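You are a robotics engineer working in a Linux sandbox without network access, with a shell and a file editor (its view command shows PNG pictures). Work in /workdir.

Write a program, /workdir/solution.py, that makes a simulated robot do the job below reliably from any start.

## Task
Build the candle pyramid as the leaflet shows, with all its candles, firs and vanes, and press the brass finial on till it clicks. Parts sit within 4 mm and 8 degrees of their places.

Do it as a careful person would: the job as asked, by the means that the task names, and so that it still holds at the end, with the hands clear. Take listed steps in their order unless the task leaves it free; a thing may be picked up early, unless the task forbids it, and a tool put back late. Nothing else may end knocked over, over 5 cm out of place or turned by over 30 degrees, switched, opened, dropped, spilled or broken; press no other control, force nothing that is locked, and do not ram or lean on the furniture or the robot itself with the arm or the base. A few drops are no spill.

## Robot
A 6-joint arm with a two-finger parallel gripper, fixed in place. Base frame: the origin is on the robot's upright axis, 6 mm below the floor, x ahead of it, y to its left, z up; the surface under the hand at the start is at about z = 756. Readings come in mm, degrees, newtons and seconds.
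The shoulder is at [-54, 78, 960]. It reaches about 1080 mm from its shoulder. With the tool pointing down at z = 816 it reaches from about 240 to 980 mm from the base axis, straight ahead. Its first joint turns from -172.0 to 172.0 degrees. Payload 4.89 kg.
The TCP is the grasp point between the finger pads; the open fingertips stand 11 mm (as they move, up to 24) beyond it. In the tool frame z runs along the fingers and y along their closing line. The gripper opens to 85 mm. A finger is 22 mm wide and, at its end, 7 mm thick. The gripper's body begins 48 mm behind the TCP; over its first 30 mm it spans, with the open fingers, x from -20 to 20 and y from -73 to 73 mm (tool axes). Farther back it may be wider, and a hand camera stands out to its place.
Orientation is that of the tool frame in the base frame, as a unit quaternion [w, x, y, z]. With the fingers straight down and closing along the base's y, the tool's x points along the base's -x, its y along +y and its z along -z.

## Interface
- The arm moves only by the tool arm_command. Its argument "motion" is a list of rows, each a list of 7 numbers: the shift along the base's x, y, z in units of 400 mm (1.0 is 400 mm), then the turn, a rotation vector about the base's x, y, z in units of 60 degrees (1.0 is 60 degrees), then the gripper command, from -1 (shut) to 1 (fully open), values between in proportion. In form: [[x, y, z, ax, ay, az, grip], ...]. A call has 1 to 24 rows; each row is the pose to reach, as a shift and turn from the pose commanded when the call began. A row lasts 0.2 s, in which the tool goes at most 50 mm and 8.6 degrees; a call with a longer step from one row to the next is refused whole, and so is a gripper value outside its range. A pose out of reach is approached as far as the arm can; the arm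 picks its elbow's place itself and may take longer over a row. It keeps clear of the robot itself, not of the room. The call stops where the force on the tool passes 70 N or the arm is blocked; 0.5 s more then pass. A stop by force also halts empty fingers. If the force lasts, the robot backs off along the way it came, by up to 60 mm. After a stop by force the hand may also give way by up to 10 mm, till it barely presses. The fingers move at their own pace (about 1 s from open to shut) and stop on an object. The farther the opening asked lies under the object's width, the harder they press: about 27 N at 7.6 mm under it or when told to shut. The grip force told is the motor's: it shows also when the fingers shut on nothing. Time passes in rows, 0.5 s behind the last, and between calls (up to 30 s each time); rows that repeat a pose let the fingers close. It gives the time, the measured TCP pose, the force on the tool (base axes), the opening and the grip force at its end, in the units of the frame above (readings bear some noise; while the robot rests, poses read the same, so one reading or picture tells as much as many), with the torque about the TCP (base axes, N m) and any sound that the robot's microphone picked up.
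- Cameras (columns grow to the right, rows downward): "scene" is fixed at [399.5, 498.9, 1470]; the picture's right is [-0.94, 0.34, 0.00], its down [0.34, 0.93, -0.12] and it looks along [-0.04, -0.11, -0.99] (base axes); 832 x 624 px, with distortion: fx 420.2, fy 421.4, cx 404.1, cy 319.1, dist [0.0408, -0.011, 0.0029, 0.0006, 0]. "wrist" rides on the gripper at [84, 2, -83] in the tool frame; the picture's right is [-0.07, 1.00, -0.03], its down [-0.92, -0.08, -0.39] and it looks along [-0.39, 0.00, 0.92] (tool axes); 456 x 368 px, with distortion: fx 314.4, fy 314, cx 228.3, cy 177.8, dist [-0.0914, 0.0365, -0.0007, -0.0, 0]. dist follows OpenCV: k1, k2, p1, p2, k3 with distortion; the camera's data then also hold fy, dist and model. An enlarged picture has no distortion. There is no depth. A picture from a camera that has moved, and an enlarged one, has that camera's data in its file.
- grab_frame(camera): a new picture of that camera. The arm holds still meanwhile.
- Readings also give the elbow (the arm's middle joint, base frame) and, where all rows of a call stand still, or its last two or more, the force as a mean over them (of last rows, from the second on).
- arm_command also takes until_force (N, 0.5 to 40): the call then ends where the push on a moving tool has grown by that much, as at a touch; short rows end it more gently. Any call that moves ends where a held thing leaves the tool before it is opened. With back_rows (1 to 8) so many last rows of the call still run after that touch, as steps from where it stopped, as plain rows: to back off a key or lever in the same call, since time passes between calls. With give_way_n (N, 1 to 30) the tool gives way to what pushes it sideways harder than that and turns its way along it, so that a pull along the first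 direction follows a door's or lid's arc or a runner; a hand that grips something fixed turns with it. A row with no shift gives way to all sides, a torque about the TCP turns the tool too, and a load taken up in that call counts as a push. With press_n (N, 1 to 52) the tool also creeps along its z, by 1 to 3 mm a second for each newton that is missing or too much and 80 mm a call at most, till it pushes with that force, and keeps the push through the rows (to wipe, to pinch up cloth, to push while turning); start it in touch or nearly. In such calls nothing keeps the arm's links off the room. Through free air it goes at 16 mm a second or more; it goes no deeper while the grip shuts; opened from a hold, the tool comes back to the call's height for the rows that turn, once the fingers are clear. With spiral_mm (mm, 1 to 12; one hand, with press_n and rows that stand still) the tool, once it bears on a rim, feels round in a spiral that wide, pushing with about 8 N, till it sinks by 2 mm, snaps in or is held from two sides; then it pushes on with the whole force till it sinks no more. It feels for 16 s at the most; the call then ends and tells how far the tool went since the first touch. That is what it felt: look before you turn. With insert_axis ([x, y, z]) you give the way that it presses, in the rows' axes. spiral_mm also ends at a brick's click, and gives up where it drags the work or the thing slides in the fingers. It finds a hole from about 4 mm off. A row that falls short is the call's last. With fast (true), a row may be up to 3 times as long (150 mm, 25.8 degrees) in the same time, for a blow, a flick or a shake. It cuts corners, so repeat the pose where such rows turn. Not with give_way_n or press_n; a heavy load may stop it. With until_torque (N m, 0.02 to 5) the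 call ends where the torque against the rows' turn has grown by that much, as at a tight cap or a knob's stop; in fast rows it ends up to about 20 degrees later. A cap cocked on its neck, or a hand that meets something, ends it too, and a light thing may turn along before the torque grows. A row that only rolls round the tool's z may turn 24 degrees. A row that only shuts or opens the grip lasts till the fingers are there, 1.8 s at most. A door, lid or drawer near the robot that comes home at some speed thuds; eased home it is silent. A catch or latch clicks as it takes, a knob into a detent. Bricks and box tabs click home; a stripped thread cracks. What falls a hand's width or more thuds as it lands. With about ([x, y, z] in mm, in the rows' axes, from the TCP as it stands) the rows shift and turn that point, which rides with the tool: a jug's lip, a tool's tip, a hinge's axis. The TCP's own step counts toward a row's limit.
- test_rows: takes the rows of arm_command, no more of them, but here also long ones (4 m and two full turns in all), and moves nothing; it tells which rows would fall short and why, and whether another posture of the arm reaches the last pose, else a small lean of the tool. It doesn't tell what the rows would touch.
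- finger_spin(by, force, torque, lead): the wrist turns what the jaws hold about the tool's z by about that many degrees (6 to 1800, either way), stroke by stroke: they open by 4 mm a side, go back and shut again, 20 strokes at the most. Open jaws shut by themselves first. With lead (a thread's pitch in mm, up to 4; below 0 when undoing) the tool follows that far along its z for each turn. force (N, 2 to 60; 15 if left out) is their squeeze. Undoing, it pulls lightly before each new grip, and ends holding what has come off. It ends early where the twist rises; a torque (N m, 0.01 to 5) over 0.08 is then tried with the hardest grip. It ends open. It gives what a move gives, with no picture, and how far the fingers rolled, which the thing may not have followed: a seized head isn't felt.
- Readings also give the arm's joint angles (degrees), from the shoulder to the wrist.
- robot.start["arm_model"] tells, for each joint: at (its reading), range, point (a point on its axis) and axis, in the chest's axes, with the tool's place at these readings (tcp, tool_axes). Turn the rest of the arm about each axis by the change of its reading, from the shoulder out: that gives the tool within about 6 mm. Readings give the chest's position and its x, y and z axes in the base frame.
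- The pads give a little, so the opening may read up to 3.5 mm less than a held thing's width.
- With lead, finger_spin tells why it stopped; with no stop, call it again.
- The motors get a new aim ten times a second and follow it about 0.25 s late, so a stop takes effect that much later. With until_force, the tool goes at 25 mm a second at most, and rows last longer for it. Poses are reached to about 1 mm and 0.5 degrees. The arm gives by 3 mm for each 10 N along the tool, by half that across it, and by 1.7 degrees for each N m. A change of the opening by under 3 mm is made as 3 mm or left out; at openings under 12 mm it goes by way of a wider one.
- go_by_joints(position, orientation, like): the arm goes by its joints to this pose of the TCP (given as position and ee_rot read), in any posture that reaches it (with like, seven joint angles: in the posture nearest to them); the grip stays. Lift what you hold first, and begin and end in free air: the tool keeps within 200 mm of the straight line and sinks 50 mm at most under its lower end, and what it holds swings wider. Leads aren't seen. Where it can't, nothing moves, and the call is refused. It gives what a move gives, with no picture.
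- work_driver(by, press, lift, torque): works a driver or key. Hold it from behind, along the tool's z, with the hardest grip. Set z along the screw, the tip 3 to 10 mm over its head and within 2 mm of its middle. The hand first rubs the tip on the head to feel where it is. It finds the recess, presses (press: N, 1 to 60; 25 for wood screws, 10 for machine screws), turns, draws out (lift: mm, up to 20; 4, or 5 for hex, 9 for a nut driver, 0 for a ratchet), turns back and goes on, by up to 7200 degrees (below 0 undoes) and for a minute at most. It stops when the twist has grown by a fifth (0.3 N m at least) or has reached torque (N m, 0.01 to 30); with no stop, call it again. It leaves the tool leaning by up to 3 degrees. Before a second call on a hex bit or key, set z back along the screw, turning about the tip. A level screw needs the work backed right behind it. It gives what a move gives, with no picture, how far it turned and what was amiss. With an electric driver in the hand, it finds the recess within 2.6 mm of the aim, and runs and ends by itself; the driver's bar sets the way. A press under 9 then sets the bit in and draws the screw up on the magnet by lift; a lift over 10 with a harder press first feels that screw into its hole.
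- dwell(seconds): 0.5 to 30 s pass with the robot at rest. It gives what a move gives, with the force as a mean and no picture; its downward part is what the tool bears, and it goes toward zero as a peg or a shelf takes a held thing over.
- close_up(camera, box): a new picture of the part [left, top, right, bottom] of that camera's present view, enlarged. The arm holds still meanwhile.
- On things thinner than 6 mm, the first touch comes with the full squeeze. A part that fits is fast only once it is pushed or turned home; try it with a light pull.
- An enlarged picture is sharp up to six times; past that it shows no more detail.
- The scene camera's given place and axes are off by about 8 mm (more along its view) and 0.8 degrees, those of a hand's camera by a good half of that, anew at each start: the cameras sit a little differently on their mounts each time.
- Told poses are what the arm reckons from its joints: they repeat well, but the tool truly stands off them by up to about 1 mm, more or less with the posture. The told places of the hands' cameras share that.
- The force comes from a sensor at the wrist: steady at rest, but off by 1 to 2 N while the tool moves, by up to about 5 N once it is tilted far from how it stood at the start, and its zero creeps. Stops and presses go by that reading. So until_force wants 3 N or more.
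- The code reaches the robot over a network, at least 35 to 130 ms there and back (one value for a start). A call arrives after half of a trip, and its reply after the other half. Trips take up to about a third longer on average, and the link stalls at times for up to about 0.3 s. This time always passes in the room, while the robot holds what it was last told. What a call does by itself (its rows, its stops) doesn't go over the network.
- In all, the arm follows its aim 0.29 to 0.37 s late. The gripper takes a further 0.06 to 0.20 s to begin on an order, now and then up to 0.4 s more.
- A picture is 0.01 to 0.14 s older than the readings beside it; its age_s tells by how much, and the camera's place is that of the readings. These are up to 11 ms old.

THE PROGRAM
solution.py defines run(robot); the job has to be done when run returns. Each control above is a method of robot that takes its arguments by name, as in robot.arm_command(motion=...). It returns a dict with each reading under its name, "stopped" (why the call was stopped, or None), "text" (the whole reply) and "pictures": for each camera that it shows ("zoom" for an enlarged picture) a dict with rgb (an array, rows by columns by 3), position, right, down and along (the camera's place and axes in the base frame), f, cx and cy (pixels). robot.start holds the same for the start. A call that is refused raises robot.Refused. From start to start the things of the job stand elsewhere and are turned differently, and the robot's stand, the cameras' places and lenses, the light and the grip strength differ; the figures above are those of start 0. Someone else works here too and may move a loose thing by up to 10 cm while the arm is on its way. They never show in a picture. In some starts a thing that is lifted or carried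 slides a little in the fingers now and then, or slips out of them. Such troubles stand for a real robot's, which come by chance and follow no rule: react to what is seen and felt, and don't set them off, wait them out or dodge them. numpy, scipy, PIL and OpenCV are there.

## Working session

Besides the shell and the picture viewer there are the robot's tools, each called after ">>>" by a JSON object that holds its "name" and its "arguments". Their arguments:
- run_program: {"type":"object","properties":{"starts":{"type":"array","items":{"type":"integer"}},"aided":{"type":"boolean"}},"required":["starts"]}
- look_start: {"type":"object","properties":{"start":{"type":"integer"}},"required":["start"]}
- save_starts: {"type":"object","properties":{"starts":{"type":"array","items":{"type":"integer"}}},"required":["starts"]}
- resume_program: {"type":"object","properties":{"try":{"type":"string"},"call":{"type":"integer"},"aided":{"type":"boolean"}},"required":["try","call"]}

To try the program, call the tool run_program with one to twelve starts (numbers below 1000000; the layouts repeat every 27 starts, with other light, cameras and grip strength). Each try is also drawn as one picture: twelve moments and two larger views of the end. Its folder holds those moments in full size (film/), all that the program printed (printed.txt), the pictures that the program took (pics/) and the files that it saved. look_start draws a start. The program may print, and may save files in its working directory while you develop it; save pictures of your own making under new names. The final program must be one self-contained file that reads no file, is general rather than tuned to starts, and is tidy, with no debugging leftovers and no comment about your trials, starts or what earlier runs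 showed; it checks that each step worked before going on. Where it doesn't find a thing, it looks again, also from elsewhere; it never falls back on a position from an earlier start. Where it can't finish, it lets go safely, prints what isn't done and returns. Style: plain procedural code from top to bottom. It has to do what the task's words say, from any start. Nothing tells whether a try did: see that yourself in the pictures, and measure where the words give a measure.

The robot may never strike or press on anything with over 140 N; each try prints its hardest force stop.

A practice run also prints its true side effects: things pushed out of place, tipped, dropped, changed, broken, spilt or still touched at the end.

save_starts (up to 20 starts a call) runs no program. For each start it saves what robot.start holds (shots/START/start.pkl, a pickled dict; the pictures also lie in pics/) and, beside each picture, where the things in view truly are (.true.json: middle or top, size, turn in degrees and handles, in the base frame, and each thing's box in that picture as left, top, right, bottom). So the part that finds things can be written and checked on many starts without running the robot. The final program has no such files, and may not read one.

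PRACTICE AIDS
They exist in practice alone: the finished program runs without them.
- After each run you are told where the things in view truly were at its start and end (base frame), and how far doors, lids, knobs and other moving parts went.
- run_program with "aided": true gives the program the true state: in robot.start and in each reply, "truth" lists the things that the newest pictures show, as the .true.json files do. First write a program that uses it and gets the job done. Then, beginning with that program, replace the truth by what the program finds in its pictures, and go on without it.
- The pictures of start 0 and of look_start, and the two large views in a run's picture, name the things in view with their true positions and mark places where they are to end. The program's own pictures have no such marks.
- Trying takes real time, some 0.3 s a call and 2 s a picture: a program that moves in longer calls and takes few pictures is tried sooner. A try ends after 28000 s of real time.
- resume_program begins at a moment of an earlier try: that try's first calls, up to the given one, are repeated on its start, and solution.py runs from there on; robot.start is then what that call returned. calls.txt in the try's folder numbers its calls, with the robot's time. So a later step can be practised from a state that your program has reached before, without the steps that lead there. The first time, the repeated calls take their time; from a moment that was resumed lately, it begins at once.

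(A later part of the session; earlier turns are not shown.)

```bash
cd /workdir && cat src/50_survey.py src/60_plan.py src/70_places.py
```

```text
# ---------------------------------------------------------------- surveying the table

TABLE_HEIGHT = 756.0  # roughly; the pictures give the true one
TABLE = (-450, -250), (450, 380)  # the corners of the ground round the mat's middle where parts may lie


def mat_guesses(view):
    """Poses where an orange plate lies in a blue mat on a table that is not blue, the likeliest first."""
    cell, cells = 8.0, np.arange(-140, 141)
    ground = np.stack([*np.meshgrid(cells * cell, cells * cell), np.full((len(cells),) * 2, TABLE_HEIGHT + 12)], -1)
    spots, _ = project(view, ground)
    colour = sample(view["rgb"], spots) + np.float32(8)
    seen = (in_picture(view, spots) & (norm(ground[..., :2]) > 220)).astype(np.float32)
    blue = np.clip(np.log(colour[..., 2] / colour[..., 0]), -1.0, 0.3) * seen
    x, y = np.meshgrid(*[np.arange(-52, 53) * cell] * 2)
    guesses = []
    for yaw in range(-180, 180, 3):
        cos, sin = np.cos(np.radians(yaw)), np.sin(np.radians(yaw))
        u, v = x * cos + y * sin, y * cos - x * sin
        mat, plate = np.maximum(abs(u) - 330, abs(v) - 148), np.maximum(abs(u - 10) - 105, abs(v - 42) - 62)
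        means = []
        for zone in (plate < -8, (plate > 12) & (plate < 45), (mat < 0) & (plate > 12), (mat > 5) & (mat < 35)):
            kernel = (zone / zone.sum()).astype(np.float32)
            share = cv2.filter2D(seen, -1, kernel, borderType=cv2.BORDER_CONSTANT)
            mean = cv2.filter2D(blue, -1, kernel, borderType=cv2.BORDER_CONSTANT) / np.maximum(share, 0.01)
            means.append(np.where(share > 0.45, mean, np.nan))
        score = np.nan_to_num(np.maximum(means[1] - means[0], 0) * np.maximum(means[2] - means[3], 0))
        best = np.unravel_index(score.argmax(), score.shape)
        guesses.append((np.sqrt(score[best]), shift(*ground[best] - 4 * Z) @ turn(Z * yaw)))
    distinct = []
    for score, pose in sorted(guesses, key=lambda guess: -guess[0]):
        if score > 0.2 and all(norm(pose[:3, 3] - other[:3, 3]) > 200 for _, other in distinct):
            distinct.append((score, pose))
    return distinct


def facing(point, offset=0.0):
    """The tool's heading at that point with its last joint turned by the offset."""
    return posture(shift(*point))[0][0, 0] + offset


def overview(mat):
    """Wide pictures of the mat and the table round it, each spot from three sides."""
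    spots = [(-270, 140), (-240, -70), (0, -80), (240, -70), (280, 110)]
    if norm(carry(mat, [-270, 140, 0]) - S["tool"][:3, 3]) > norm(carry(mat, [280, 110, 0]) - S["tool"][:3, 3]):
        spots.reverse()
    views, side = [], -np.sign(posture(S["tool"])[0][0, 5] + 1e-6)
    for offset in (115 * side, 0, -115 * side):
        for u, v in spots:
            target = carry(mat, [u, v, 0])
            if travel(viewpoint(target, 365, facing(target, offset))):
                views.append(snap())
        spots.reverse()
    return views


def base_views(middle):
    """Closer pictures of the base, with the hand leaning all ways."""
    views, side = [], -np.sign(posture(S["tool"])[0][0, 5] + 1e-6)
    for offset, lean in ((150, (0, -12)), (80, (0, 18)), (60, (18, -24)), (0, (0, 20)), (-60, (-18, -24)), (-80, (0, 18))):
        if travel(viewpoint(middle, 330, facing(middle, offset * side), (lean[0] * side, lean[1]))):
            views.append(snap([middle], 120))
    return views


def find_base(rough, points, wide, close):
    """Finds the base, which gives the kit's size and the height of the mat. Tells whether it is there."""
    local = carry(inv(rough), points)
    heights = local[(abs(local[:, :2] - [12, 42]) < [95, 50]).all(1), 2]
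    if len(heights) < 10:
        return False
    make_shapes(0.96)
    S["ground"] = rough @ shift(z=np.median(heights))
    stack = stack_clues(wide, (-180, -110), (200, 190), [0])
    guesses = scan(stack, "base", [np.eye(4)], np.ones(stack["cells"].shape[:2]), 3, range(-12, 13, 2))
    fits = [fit(new_thing("base", pose), wide + close, (9, 9, 9, 0, 0, 5), 6, pose, growth=0.05) for _, pose in guesses]
    base = max(fits, key=lambda thing: thing["support"], default={"support": 0})
    if base["support"] < 0.35:
        return False
    make_shapes(0.96 * norm(base["pose"][:3, 0]))
    S["base"] = dict(new_thing("base", level(base["pose"])), built=True)
    S["ground"] = S["base"]["pose"] @ shift(z=-BASE_THICKNESS * S["scale"])
    S["things"] = [S["base"]]
    return True


def find_furniture(views):
    """Finds the mat, whose middle becomes the origin of the ground, the racks on it and the leaflet behind it."""
    stack = stack_clues(views, (-480, -330), (480, 400), [0, 7, 13, *range(30, 250, 20)])
    blue, score = 3 + list(COLOURS).index("blue"), 0
    for side in (-1, 1):
        x, y = np.array(MAT) * S["scale"] - MAT_BORDER + 4 * side
        band = spread(ring(oblong(-x, x, -y, y), 0), np.roll(ring(oblong(-x, x, -y, y), 0), -1, 0), 8)[0]
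        score -= correlate(stack, blue, band, np.full(len(band), side))
    score[norm(stack["cells"]) > 110] = -np.inf
    S["ground"] = S["ground"] @ shift(*stack["cells"].reshape(-1, 2)[score.argmax()])
    edge = beyond_mat(carry(stack["frame"], np.dstack([stack["cells"], np.zeros(score.shape)])))
    behind = (edge > 0) & (stack["cells"][..., 1] > 100)
    guesses = [fit(new_thing("leaflet", pose), views, (9, 9, 2, 0.5, 0, 3), 8, level(pose))
               for _, pose in scan(stack, "leaflet", [shift(z=-4) @ turn(X * 60)], behind, 5, range(-16, 17))]
    guesses += [fit(new_thing(kind, pose @ shift(along)), views, (5, 5, 0.3, 0, 0, 4), around=S["things"]) for kind in RACKS
                for _, pose in scan(stack, kind, [np.eye(4)], edge < -35, 9, range(76, 105, 2)) for along in (-7, 0, 7)]
    accept([judge(guess, views, []) for guess in guesses], 0.2, 0)


def survey():
    """Finds the base, the furniture round it and the parts. Tells whether the base was found."""
    for swing in (0, 40, -80):
        if swing:
            travel(turn_about(S["shoulder"], Z * swing) @ S["tool"])
        for _, rough in mat_guesses(snap(camera="scene"))[:2]:
            wide, close = overview(rough), base_views(carry(rough, [12, 42, 17]))
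            if len(wide + close) > 8 and find_base(rough, calibrate(wide + close), wide, close):
                find_furniture(wide)
                search(STEPS, wide, *TABLE)
                return True
    return False


# ---------------------------------------------------------------- planning grasps

# Where each part may be held: x and z in its own frame, how far the closing line is rolled from its y about its x,
# and how far it is then swung about its z.
HOLDS = {"candle": [(0, 54, 0, 0)], "turntable": [(0, 22, 0, swing) for swing in range(0, 120, 15)],
         "fir": [(0, 13, 0, 0)], "shaft": [(0, 98, 0, 0), (0, 60, 0, 0)], "pillar": [(0, 85, 0, 0), (0, 107, 0, 0)],
         "crossbar": [(x, 6, 0, 0) for x in (0, 25, -25, 50, -50, 70, -70)],
         "hub": [(0, 8, 0, swing) for swing in range(0, 60, 15)],
         "vane": [(6.5, 5, 0, 0), (6.5, 5, 180, 0), (16, 5, 90, 0), (16, 5, 270, 0), (0, -7, 180, 90)],
         "finial": [(0, 15, 0, 0), (0, 15, 90, 0)]}
SKEWS = {"vane": (0, 15, -15, 30, -30), "crossbar": (0, 7, -7, 14, -14)}  # how far the pads may stand askew on flat sides
PITCHES = [45, -45, 55, -55, *range(-70, 71, 10)]  # how the hand may lean about the closing line
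DEPTHS = (-6, -4.5, -3, -1.5, 0, 1.2, 2.5, 4, 5.5, 10, 18)  # how far the fingertips may go past the hold
PLAY = 6.5  # how much wider than a part the fingers open


def pinch(points, aside, depth):
    """Where along y pads close on the points when their tips go this deep, and a cost for how poorly they hold."""
    between = points[(abs(points[:, 0] - aside) < 11) & (points[:, 2] < depth) & (points[:, 2] > depth - 37.5)]
    low, high = between[:, 1].min(initial=99), between[:, 1].max(initial=-99)
    if not 5 < high - low < 75:
        return low, high, np.inf
    patches = [between[abs(between[:, 1] - side) < 0.04] for side in (low, high)]
    length = max(norm(np.ptp(patch, axis=0)) for patch in patches)
    bites = np.array([depth - patch[:, 2].min() for patch in patches])
    return low, high, 50 / length + (16 / (bites + 0.5)).sum() if length > 1.8 and bites.max() > 1.2 else np.inf


@functools.cache
def grasps(kind):
    """Ways to hold a part: the tool's pose in the part's frame and the width there, as it is taken and once the pads
    have set it square, and a cost."""
    shape, found = S["shapes"][kind], []
    surface = np.vstack([shape["points"], make_shape(*kit_solids()[kind], S["scale"], 0.3)["skin"]])
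    for (x, z, roll, swing), skew, pitch in itertools.product(HOLDS[kind], SKEWS.get(kind, [0]), PITCHES):
        if kind not in ROUND and z > 0 and abs(pitch) > (45 if kind == "crossbar" else 30) or roll % 180 and abs(skew) > 15:
            continue
        frame, square = (shift(x * S["scale"], 0, z * S["scale"]) @ turn(Z * swing) @ turn(X * (roll + extra))
                         @ turn(Y * (180 + pitch)) for extra in (skew, 0))
        local = carry(inv(frame), surface)
        for aside, depth in itertools.product((0, 6, -6) if kind in ROUND or z < 0 else [0], DEPTHS):
            low, high, cost = pinch(local, aside, depth)
            if cost == np.inf or kind == "finial" and roll and high - low < 35 * S["scale"]:
                continue
            taken = held = {"tool": frame @ shift(aside, (low + high) / 2, depth - fingertip(high - low)), "width": high - low}
            if skew:
                low, high, _ = pinch(carry(inv(square), surface), aside, max(depth, -3))
                held = {"tool": square @ shift(aside, (low + high) / 2, depth - fingertip(high - low)), "width": high - low}
            if gap(taken["tool"], taken["width"] + PLAY, shape["skin"]) > (0.5 if roll else 2):
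                cost += 0.3 * abs(aside) + 0.25 * abs(x) + (0.3 if kind == "vane" and not roll else 0.8) * abs(skew) + 0.03 * max(0, pitch)
                for flip in (0, 180) if kind == "vane" else [0]:
                    found.append({"taken": dict(taken, tool=taken["tool"] @ turn(Z * flip)), "cost": cost + flip / 36,
                                  "held": dict(held, tool=held["tool"] @ turn(Z * flip))})
    return found


def alike(kind):
    """The turns of a part that leave it looking the same."""
    turns = np.array([turn(Z * spin) for spin in range(0, 360, 15 if kind in ROUND else PERIOD.get(kind, 360))])
    if kind in ("pillar", "crossbar"):
        return np.vstack([turns, turns @ turn_about(S["shapes"][kind]["middle"], X * 180)])
    return turns


def strain(tools):
    """A cost for each tool pose from its lean and from the arm's posture; infinite where the arm can't take it."""
    lean, (joints, stretch, _, _) = angle_between(tools[:, :3, 2], -Z), posture(tools)
    cost = (0.2 * lean + 0.002 * lean ** 2 + 0.004 * abs(joints[:, 5]) + 0.3 * np.maximum(0, joints[:, 2] - 140)
            + 0.1 * np.maximum(0, 25 - stretch))
    allowed = reachable(tools, 3) & reachable(shift(z=20) @ tools, 3) & (lean < 58) & (abs(joints[:, 5]) < 168)
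    return np.where(allowed, cost, np.inf)


def crowding(tool, width, points, limit):
    """A cost for how closely the hand passes other things at a grasp and on its way there."""
    corners = carry(tool, np.vstack([hand_corners(round(width)), hand_corners(round(width + PLAY))]))
    tight = over_ground(corners).min()
    if tight < 1:
        return np.inf
    points = points[points[:, 2] > corners[:, 2].min() - 2.5]
    beside, room = points[points[:, 2] > corners[:, 2].min()], 10.0
    tight = min(tight, gap(tool, width, points, 2.5), gap(tool, width + PLAY, points, 2.5))
    for rise in (0, 12, 28, 50, 80, 120):
        pose = drawn_in(shift(*way_out(tool) * rise) @ tool, 5) if rise > 30 else shift(*way_out(tool) * rise) @ tool
        room = gap(pose, width + PLAY, beside, room)
        cost = 4 * (2.5 - tight) + 0.17 * (10 - room) ** 2
        if tight < 0.9 or room < 1.3 or cost > limit:
            return np.inf
    return cost if arm_gap(tool, beside) > 15 else np.inf


def best_pose(poses, grasp, points, limit=np.inf):
    """The cost and the index of that pose of a part in which this grasp is easiest."""
    tools, best = poses @ grasp["tool"], (np.inf, None)
    costs = strain(tools) + S["dice"].random(len(tools)) * min(3 * S["setbacks"], 8)
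    for k in np.argsort(costs):
        if costs[k] < limit:
            total = costs[k] + crowding(tools[k], grasp["width"], points, limit - costs[k])
            if total < limit:
                best, limit = (total, k), total - 0.3
    return best


def near_obstacles(thing, poses):
    points = obstacles(thing)
    distance = cKDTree(poses[:, :2, 3]).query(points[:, :2])[0]
    return points[distance < thing["shape"]["radius"] + 70 + 2 * np.maximum(0, points[:, 2] - poses[:, 2, 3].min())]


def least_strain(poses, options, stage):
    """For each of the grasps, its least strain over the poses of a part."""
    tools = np.reshape([grasp[stage]["tool"] for grasp in options], (-1, 1, 4, 4))
    return strain((poses @ tools).reshape(-1, 4, 4)).reshape(-1, len(poses)).min(1)


def plan(thing, start, places, limit=np.inf, any_will_do=False):
    """The cheapest way to take the thing in the start pose and bring it to one of the places, or None."""
    if not len(places):
        return None
    turns, options = alike(thing["kind"]), [grasp for grasp in grasps(thing["kind"]) if grasp["cost"] < limit]
    starts, ends = start @ turns, np.vstack([place @ turns for place in places])
    here, there, best = near_obstacles(thing, starts), near_obstacles(thing, ends), None
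    before = least_strain(starts, options, "taken")
    after = least_strain(ends, options, "held") + [grasp["cost"] for grasp in options]
    for k in np.argsort(before + after):
        if before[k] + after[k] >= limit:
            break
        grasp = options[k]
        taking, first = best_pose(starts, grasp["taken"], here, limit - after[k])
        if first is not None:
            putting, last = best_pose(ends, grasp["held"], there, limit - grasp["cost"] - taking)
            if last is not None:
                best = {"taken": turns[first] @ grasp["taken"]["tool"], "held": turns[first] @ grasp["held"]["tool"],
                        "widths": (grasp["held"]["width"], grasp["taken"]["width"]), "place": last // len(turns),
                        "cost": grasp["cost"] + taking + putting}
                limit = 0 if any_will_do else best["cost"] - 1
    return best


# ---------------------------------------------------------------- where the parts go

# For each part: the part that carries it, its seats on that part and how deep it goes on or in.
SEATS = {"candle": ("base", [shift(*cup) for cup in CUPS], 14),
         "turntable": ("base", [shift(z=3)], 12),
         "fir": ("turntable", [seat @ shift(z=-7) for seat in FIR_SEATS], 7),
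         "shaft": ("turntable", [shift(z=15.8)], 18),
         "pillar": ("base", [shift(*post, -15) for post in POSTS], 15),
         "crossbar": ("base", [shift(z=100)], 62),
         "hub": ("shaft", [shift(z=115)], 28),
         "vane": ("hub", VANE_SEATS, 10),
         "finial": ("shaft", [shift(z=131)], 12)}
ROTOR_ROOM = 185  # from this far off the pyramid's axis the hand gets down past the vanes


def built(*kinds):
    return [thing for thing in S["things"] if thing["kind"] in kinds and thing["built"]]


def loose(*kinds):
    return [thing for thing in S["things"] if thing["kind"] in kinds and not thing["built"]]


def true_seat(kind, number):
    """A seat's pose, leaning as the part that carries it does."""
    carrier, seats, _ = SEATS[kind]
    return built(carrier)[0]["pose"] @ shift(*seats[number][:3, 3] * (S["scale"] - 1)) @ seats[number]


def seat_pose(kind, number):
    """The upright pose to which a part is brought."""
    pose = level(true_seat(kind, number))
    if kind != "vane":
        pose[:3, :3] = S["base"]["pose"][:3, :3]
    if kind == "crossbar":
        left, right = sorted((top_of(pillar) for pillar in built("pillar")), key=lambda top: top @ pose[:3, 0])
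        pose = shift(*true_seat("hub", 0)[:2, 3], pose[2, 3]) @ turn(Z * bearing(right - left))
    if kind in ("hub", "finial"):
        pose[:2, 3] = top_of(built("shaft")[0])[:2]
    return pose


def top_of(thing):
    """The upper end of a round part's axis."""
    return max(carry(thing["pose"], [0 * Z, 2 * thing["shape"]["middle"]]), key=lambda end: end[2])


def free_seats(kind):
    return [number for number in range(STEPS[kind]) if all(thing["seat"] != number for thing in built(kind))]


def free_spots(thing, rest):
    """Roomy places on the mat, clear of the pyramid's vanes, to put a thing down so that it rests in the given way."""
    tree = cKDTree(obstacles(thing)[:, :2])
    rest = shift(*-carry(rest, thing["shape"]["middle"])[:2]) @ rest
    outline = thing["shape"]["skin"][::len(thing["shape"]["skin"]) // 30]
    places = np.array([S["ground"] @ shift(u, v) for u in range(-300, 301, 15) for v in range(-135, 136, 15)])
    in_reach = reachable([shift(*place[:3, 3] + 30 * Z) @ pointing_down(facing(place[:3, 3])) for place in places], 50)
    upright, spots = thing["kind"] in ROUND and rest[2, 2] > 0.99, []
    for yaw in [0] if upright else range(0, 360, 30):
        poses = places @ turn(Z * yaw) @ rest
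        room = np.array([tree.query(carry(pose, outline)[:, :2])[0].min() for pose in poses]) * in_reach
        if thing["kind"] == "finial":
            room *= norm(places[:, :2, 3] - S["base"]["pose"][:2, 3]) > ROTOR_ROOM + 10
        for _ in range(6 if upright else 2):
            if room.max() > 12:
                spots.append(poses[room.argmax()])
                room *= norm(places[:, :2, 3] - places[room.argmax(), :2, 3]) > 50
    return spots


def plan_to_spot(thing, spots):
    """A plan to put the thing down on one of the spots, if need be from a little above it; or None."""
    for rise in (0, 4, 9):
        found = plan(thing, thing["pose"], [shift(z=rise) @ spot for spot in spots])
        if found:
            return dict(found, spot=shift(z=rise) @ spots[found["place"]])
    return None


def plan_relay(thing, goals, limit):
    """A plan to lay the thing where it can be taken anew and brought to one of the goals at that cost; or None."""
    kind = thing["kind"]
    rest = lying_vane(VANE_ROLL) if kind == "vane" else resting(kind, turn(Y * LYING.get(kind, 0)))
    return plan_to_spot(thing, [spot for spot in free_spots(thing, rest) if plan(thing, spot, goals, limit - 4, True)])


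def plan_roll(vane):
    """A plan to lay a vane on a free spot, rolled as far as can be toward the way it usually lies; or None."""
    off = wrap(np.degrees(np.arctan2(vane["pose"][2, 1], vane["pose"][2, 2])) - VANE_ROLL + 20) - 20
    for share in (0.2, 0.4, 0.7, 1):
        found = plan_to_spot(vane, free_spots(vane, lying_vane(VANE_ROLL + off * share)))
        if found:
            return found
    return None


def plan_part(thing):
    """A plan that brings the part to a free seat, else to a spot on the way; None if it can't be taken.

    The finial is first stood up on the mat, since the hand can't lean over the vanes.
    """
    kind, free = thing["kind"], free_seats(thing["kind"])
    balancing = [number for number in free if kind == "vane" and number ^ 1 not in free]
    easy, hard = (30, 45) if kind == "crossbar" else (50, 140)
    found = plan(thing, thing["pose"], [seat_pose(kind, number) for number in balancing], easy)
    if found:
        return dict(found, seat=balancing[found["place"]])
    standing_up = kind == "finial" and (free_seats("vane") or thing["pose"][2, 2] < 0.95)
    goals = free_spots(thing, np.eye(4)) if standing_up else [seat_pose(kind, number) for number in free]
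    for limit in (easy + 3 * S["setbacks"], hard):
        found = plan(thing, thing["pose"], goals, limit)
        if found:
            return dict(found, spot=goals[found["place"]]) if standing_up else dict(found, seat=free[found["place"]])
        found = plan_relay(thing, goals, limit) if limit == hard or not thing.get("laid") else None
        if found:
            return found
    return plan_roll(thing) if kind == "vane" else None
```

```bash
cd /workdir && cat src/72_push.py src/75_look.py
```

```text
# ---------------------------------------------------------------- making room by pushing

EASY_REACH = 880  # how far from the shoulder the hand can still point any way


def ease(pose, kind, points):
    """How well a part in this pose lies for taking: by the room round its best hold, less for being far off."""
    holds = carry(pose, [(x * S["scale"], 0, z * S["scale"]) for x, z, _, _ in HOLDS[kind] if z > 0])
    room = norm((points[points[:, 2] > holds[:, 2].min() - 4, None] - holds)[..., :2]).min(0, initial=38)
    return (8 * np.sqrt(room) - 0.3 * np.maximum(0, norm((holds - S["shoulder"])[:, :2]) - EASY_REACH)).max()


def pushed(thing, point, way, length):
    """The poses that a thing goes through, every 5 mm, while a fingertip pushes that point of it along the ground."""
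    pose, middle, poses = thing["pose"], middle_of(thing), []
    footprint = norm((carry(pose, thing["shape"]["skin"]) - middle)[:, :2]).mean()
    for _ in range(0, length, 5):
        lever = np.cross(Z, point - middle)
        step = shift(*way * 5) @ turn_about(point, Z * np.degrees(5 * lever @ way / (footprint ** 2 + lever @ lever)))
        pose, middle, point = step @ pose, carry(step, middle), carry(step, point)
        poses.append(pose)
    return poses


def pushes(mover, part):
    """Pushes on the mover, which is the part or a rack beside it, with what each gains for taking the part."""
    outline = corners_of(mover)[ConvexHull(corners_of(mover)[:, :2]).vertices] * [1, 1, 0]
    points, sides, _ = spread(outline, np.roll(outline, -1, 0), 15)
    in_way, fixed = near_obstacles(mover, mover["pose"][None]), obstacles(mover, part)
    fixed = fixed[norm(fixed - middle_of(part)) < part["shape"]["radius"] + 110]

    def worth(pose):
        if mover is part:
            return ease(pose, part["kind"], fixed)
        return ease(part["pose"], part["kind"], carry(pose, mover["shape"]["skin"]))

    now, off_mat = worth(mover["pose"]), max(0, beyond_mat(middle_of(mover)) + 15)
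    for point, way in zip(points, np.cross(Z, unit(np.roll(outline, -1, 0) - outline))[sides]):
        for count, pose in enumerate(pushed(mover, point, way, 70 if mover["kind"] == "crossbar" else 25), 1):
            if (depth_in(dict(mover, pose=pose), in_way).max(initial=0) > 2.5
                    or beyond_mat(carry(pose, mover["shape"]["middle"])) > off_mat
                    or norm(turn_between(mover["pose"], pose)) > (35 if mover is part else 12)):
                break
            yield {"gain": worth(pose) - now - 0.3 * count, "mover": mover, "point": point, "way": way,
                   "length": 5 * count + 3, "result": pose}


def pushing_pose(push):
    """The pose of the shut hand, 3 mm short of the thing, from which it can make this push; or None."""
    mover, point, way = push["mover"], push["point"], push["way"]
    own = carry(mover["pose"], np.vstack([mover["shape"]["skin"], mover["shape"]["points"]]))
    points, outward = near_obstacles(mover, mover["pose"][None]), unit((point - S["shoulder"]) * [1, 1, 0])
    for height, lean, spin in itertools.product((2 - MAT_THICKNESS * S["scale"], 2, 9), range(0, 45, 8), (0, 180, 90, 270)):
        tool = turn(np.cross(outward, Z) * lean) @ pointing_down(bearing(way) + spin) @ shift(z=-fingertip(0))
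        tool = shift(*point[:2], S["ground"][2, 3] + height - carry(tool, hand_corners(round(PLAY)))[:, 2].min()) @ tool
        if strain(np.array([shift(*-way * 8) @ tool]))[0] < np.inf:
            start = next((shift(*-way * back) @ tool for back in range(8, 45) if gap(shift(*-way * back) @ tool, 0, own) > 2.5), tool)
            path = np.array([shift(*way * done) @ start for done in np.linspace(0, push["length"], 5)])
            bites = 0 < gap(start, 0, own - 2.5 * Z) < min(gap(start, 0, own) + 1.7, 5.5)
            if bites and strain(path).max() < np.inf and all(crowding(pose, 0, points, 20) < 20 for pose in path):
                return start
    return None


def plan_push(part):
    """A push on the part or on a rack that hems it in, after which the part lies better for taking; or None."""
    racks = [rack for rack in loose(*RACKS) if not rack.get("pushes") and depth_in(rack, corners_of(part)).max() > -20]
    would_tip = part["kind"] in ROUND and abs(part["pose"][2, 2]) > 0.9
    itself = [] if would_tip or part.get("pushes", 0) > 3 else [part]
    for movers in (racks, itself) if part["kind"] in ROUND else (itself, racks):
        options = [push for mover in movers for push in pushes(mover, part) if push["gain"] > 2]
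        for push in sorted(options, key=lambda option: -option["gain"]):
            start = pushing_pose(push)
            if start is not None:
                return dict(push, start=start)
    return None


# ---------------------------------------------------------------- keeping track of things

# First guesses for a slide in the fingers: sideways, downward and turned about the closing line.
SLIDES = [(0, 0, 0), (0, 3, 0), (0, 7, 0), (0, 12, 0), (3, 1, 0), (-3, 1, 0), (0, 2, 5), (0, 2, -5), (0, 2, 13), (0, 2, -13)]
FAR_SLIDES = list(itertools.product((-5, 0, 5), range(-2, 15, 4), range(-63, 64, 9)))


def look(point, distance, yaw, aside=0.0):
    """Takes the hand camera to where it sees the point, farther off where things are in the way."""
    return travel_to_first((viewpoint(point, distance + extra, yaw + swing, aside=aside)
                            for extra in (0, 25, 50, 80, 120, 170) for swing in (0, 30, -30)), 20)


def heading(tool):
    return bearing(tool[:3, 1]) - 90


def close_views(things, yaw):
    """Enlarged pictures of the things from the left and from the right; from higher up while a tall part is missing."""
    points = np.vstack([corners_of(thing) for thing in things])
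    middle = (points.min(0) + points.max(0)) / 2
    distance = 175 + norm(points - middle).max() + 90 * any(map(missing, ("shaft", "pillar")))
    return [snap(points, 10) for aside in (-0.33, 0.33) if look(middle, distance, yaw, aside)]


def riders(thing):
    """The thing and the parts built on it that move with it."""
    kinds = {"base": STEPS, "turntable": ["fir"], "hub": ["vane"]}.get(thing["kind"], [])
    return [thing, *built(*kinds)] if thing["built"] else [thing]


def displace(things, change):
    for thing in things:
        thing["pose"] = change @ thing["pose"]


def find_spin(thing, views):
    """Turns a hub or a turntable about its axis so that its holes lie on the spots that differ most from its top."""
    holes = {"turntable": FIR_SEATS, "hub": VANE_SEATS}.get(thing["kind"])
    if not holes:
        return
    spins = np.arange(-PERIOD[thing["kind"]] / 2, PERIOD[thing["kind"]] / 2)
    patch = np.vstack([carry(hole, ring(circle(2)[::8], 0)) for hole in holes]) * S["scale"]
    points = np.array([carry(thing["pose"] @ turn(Z * spin), patch) for spin in spins])
    odd, count = 0 * spins, 0 * spins + 3
    for view in views:
        spots = project(view, points)[0]
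        seen = in_picture(view, spots) & ~hidden(view, np.vstack(points), [thing, *others(thing)]).reshape(len(spins), -1)
        if seen.any():
            logs = np.log(sample(view["rgb"], spots) + np.float32(10))
            odd += (np.minimum(1, norm(logs - np.median(logs[seen], axis=0))) * seen).sum(1)
            count += seen.sum(1)
    share = odd / count
    if share.max() > max(0.5, 0.2 + share[len(spins) // 2]):
        displace(riders(thing), thing["pose"] @ turn(Z * spins[share.argmax()]) @ inv(thing["pose"]))


def refit(thing, views, slack, reach=3.0, start=None):
    """A judged fit of a known thing, from its pose or from another."""
    find_spin(thing, views)
    around, guess = others(thing), thing if start is None else dict(thing, pose=start)
    found = judge(fit(guess, views, slack, reach, around=around), views, around)
    log_fit(thing, found, views)  #DEV
    return found


def settle(thing, found):
    """Takes over a fitted pose if the pictures bear it out, and tells whether they do."""
    sound = found["support"] > (0.33 if thing["built"] else 0.4) and found["merit"] > 0.15 and found["shown"] > 12
    if sound:
        displace(riders(thing), found["pose"] @ inv(thing["pose"]))
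    return sound


def locate(thing, views):
    """Fits a thing closely, from several first guesses. Tells whether it is still about where it was."""
    around, middle = others(thing), middle_of(thing)
    flips = [turn_about(thing["shape"]["middle"], X * flip) for flip in ((0, 180) if thing["kind"] == "finial" else [0])]
    near = [shift(*offset) for offset in (0 * X, 3 * X, -3 * X, 3 * Y, -3 * Y, 3 * Z, -3 * Z)]
    far = [shift(*S["dice"].normal(0, 5, 3)) @ turn_about(middle, S["dice"].normal(0, 8, 3)) for _ in range(25)]
    for changes in (near, near + far):
        fits = [fit(dict(thing, pose=change @ thing["pose"] @ flip), views, (5, 5, 4, 8, 8, 8), around=around)
                for change in changes for flip in flips]
        found = judge(max(fits, key=lambda one: one["support"]), views, around)
        if found["support"] > 0.5:
            break
    log_fit(thing, found, views)  #DEV
    if settle(thing, found) and thing["kind"] in ("turntable", "hub"):
        found = refit(thing, views, (1, 1, 1, 2, 2, 4), 1.5)
    return settle(thing, found)


def measure(thing, yaw):
    return locate(thing, close_views([thing], yaw))


def forget(thing):
    """Strikes a part off the known things, so that it is searched for again. Returns its kind."""
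    S["things"] = others(thing)
    S["lost"].append(thing)
    if S["held"] is thing:
        S["held"] = None
    return thing["kind"]


def look_round(point):
    """Wide pictures of the ground round a point from four sides, and the corners of that patch."""
    spot = carry(inv(S["ground"]), point) * [1, 1, 0]
    point, side = carry(S["ground"], spot), np.sign(posture(S["tool"])[0][0, 5] + 1e-6)
    if not S["held"]:
        set_grip(85)
    views = [snap() for offset in (-100 * side, 100 * side) for aside in (-0.25, 0.25)
             if look(point, 330, facing(point, offset), aside)]
    return views, np.maximum(spot[:2] - 230, TABLE[0]), np.minimum(spot[:2] + 230, TABLE[1])


def find_base_again():
    """Searches for the base round the place where it was."""
    base, frame = S["base"], inv(S["ground"]) @ S["base"]["pose"]
    views, low, high = look_round(middle_of(base))
    stack = stack_clues(views, low, high, frame[2, 3] + np.arange(-16, 17, 4))
    yaws = bearing(frame[:3, 0]) + np.arange(-60, 61, 2)
    guesses = scan(stack, "base", [shift(z=frame[2, 3])], np.ones(stack["cells"].shape[:2]), 3, yaws)
    fits = [refit(base, views, (5, 5, 0.5, 0, 0, 3), 4, pose) for _, pose in guesses]
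    settle(base, max(fits, key=lambda found: found["support"], default={"support": 0}))


def find_lost():
    """Searches round the places where things were last seen."""
    while S["lost"]:
        thing = S["lost"].pop()
        if missing(thing["kind"]):
            views, low, high = look_round(middle_of(thing))
            search([thing["kind"]], views, low, high)
            log_search(thing["kind"], views)  #DEV


def check_surroundings(thing, yaw):
    """Makes sure that the loose parts round this one stand where they are thought to, and finds those that don't."""
    if look(middle_of(thing), 320, yaw):
        view = snap()
        for part in loose(*STEPS):
            distance = norm(middle_of(part) - middle_of(thing))
            if part is not thing and distance < 220 and in_picture(view, project(view, corners_of(part))[0]).all():
                found = refit(part, [view], (2, 2, 1, 2, 2, 3))
                if found["shown"] > 20 and found["support"] < 0.25 and not measure(part, yaw):
                    forget(part)
    find_lost()


def hold_view():
    """An enlarged picture of the held part, with the tool's pose at which it was taken."""
    corners = corners_of(S["held"])
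    return dict(snap(corners[carry(inv(S["tool"]), corners)[:, 2] > -30], 10), hand=S["tool"])


def grip_frame():
    """A frame where the pads touch the held part, with y along the closing line and z as far downward as it can be."""
    tool = S["tool"]
    local = carry(inv(tool) @ S["held"]["pose"], S["held"]["shape"]["skin"])
    off_pad = np.maximum(0, abs(local[:, ::2] - [0, fingertip(S["width"]) - 18.75]) - [11, 18.75])
    nearness = abs(local[:, 1]) - 5 * norm(off_pad)
    frame = shift(*carry(tool, local[nearness > nearness.max() - 0.7].mean(0) * [1, 0, 1]))
    frame[:3, :3] = np.c_[np.cross(tool[:3, 1], -way_out(tool)), tool[:3, 1], -way_out(tool)]
    return frame


def find_skew(askew):
    """Finds how far the pads have set the held part square, from the pose in the hand that it had when they met it."""
    thing, tool, view = S["held"], S["tool"], hold_view()
    around, frame = others(thing), grip_frame()
    fits = [fit(dict(thing, pose=tool @ between(thing["in hand"], askew, share)), [view], (0.5, 1.5, 2, 6, 4, 6), 3, frame, around)
            for share in np.arange(0, 1.6, 0.25)]
    best = max(fits, key=lambda found: found["support"] + 0.07 * (found is fits[0]))
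    log_hold(thing, fits[0], best, best, [view])  #DEV
    thing.update({"pose": best["pose"], "in hand": inv(tool) @ best["pose"], "view": view})


def is_pinched(thing):
    low, high, _ = pinch(carry(inv(S["tool"]) @ thing["pose"], thing["shape"]["skin"]), 0, fingertip(S["width"]) + 1.5)
    return high - low > S["width"] - 2


def check_hold():
    """Finds how the held part sits in the fingers. A slide counts if it shows in this picture and not in the last."""
    thing, tool, view = S["held"], S["tool"], hold_view()
    last, around, frame = thing["view"], others(thing), grip_frame()

    def fit_from(x, z, pitch, slack, reach):
        start = frame @ shift(x, 0, z) @ turn(Y * pitch) @ inv(frame) @ thing["pose"]
        found = fit(dict(thing, pose=start), [view], slack, reach, frame, around)
        back = last["hand"] @ inv(tool)
        before = fit(dict(thing, pose=back @ found["pose"]), [last], (0.05, 1, 0.05, 1, 0.1, 1), 1, back @ frame, around)
        return dict(found, gain=found["support"] - before["support"])

    def score(found):
        slide = inv(frame) @ found["pose"] @ inv(thing["pose"]) @ frame
        rise = max(0, -slide[2, 3], (middle_of(found) - middle_of(thing))[2])
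        return found["support"] + 0.7 * found["gain"] - 0.02 * (abs(slide[0, 3]) + rise) - 0.2 * abs(slide[0, 2])

    best = firm = fit_from(0, 0, 0, (0.15, 1, 0.2, 2, 0.4, 3), 1.5)
    unmoved = fit_from(0, 0, 0, [0] * 6, 1)
    for guesses in (SLIDES, FAR_SLIDES):
        fits = [fit_from(x, z, pitch, (0.3 + 0.5 * abs(x), 1, 4, 2, 1 + abs(pitch), 2), 3.5) for x, z, pitch in guesses]
        slid = [found for found in fits if found["gain"] > firm["gain"] + 0.2 and found["support"] > firm["support"] + 0.07]
        best = max([best, *filter(is_pinched, slid)], key=score)
        if best is firm and firm["support"] > max(0.45, unmoved["support"] - unmoved["gain"] - 0.15):
            break
    log_hold(thing, firm, max(fits, key=score), best, [view, last])  #DEV
    if best["support"] < 0.25:
        raise Mishap(f"the {thing['kind']} can't be made out in the fingers")
    thing.update({"pose": best["pose"], "in hand": inv(tool) @ best["pose"], "view": view})
```

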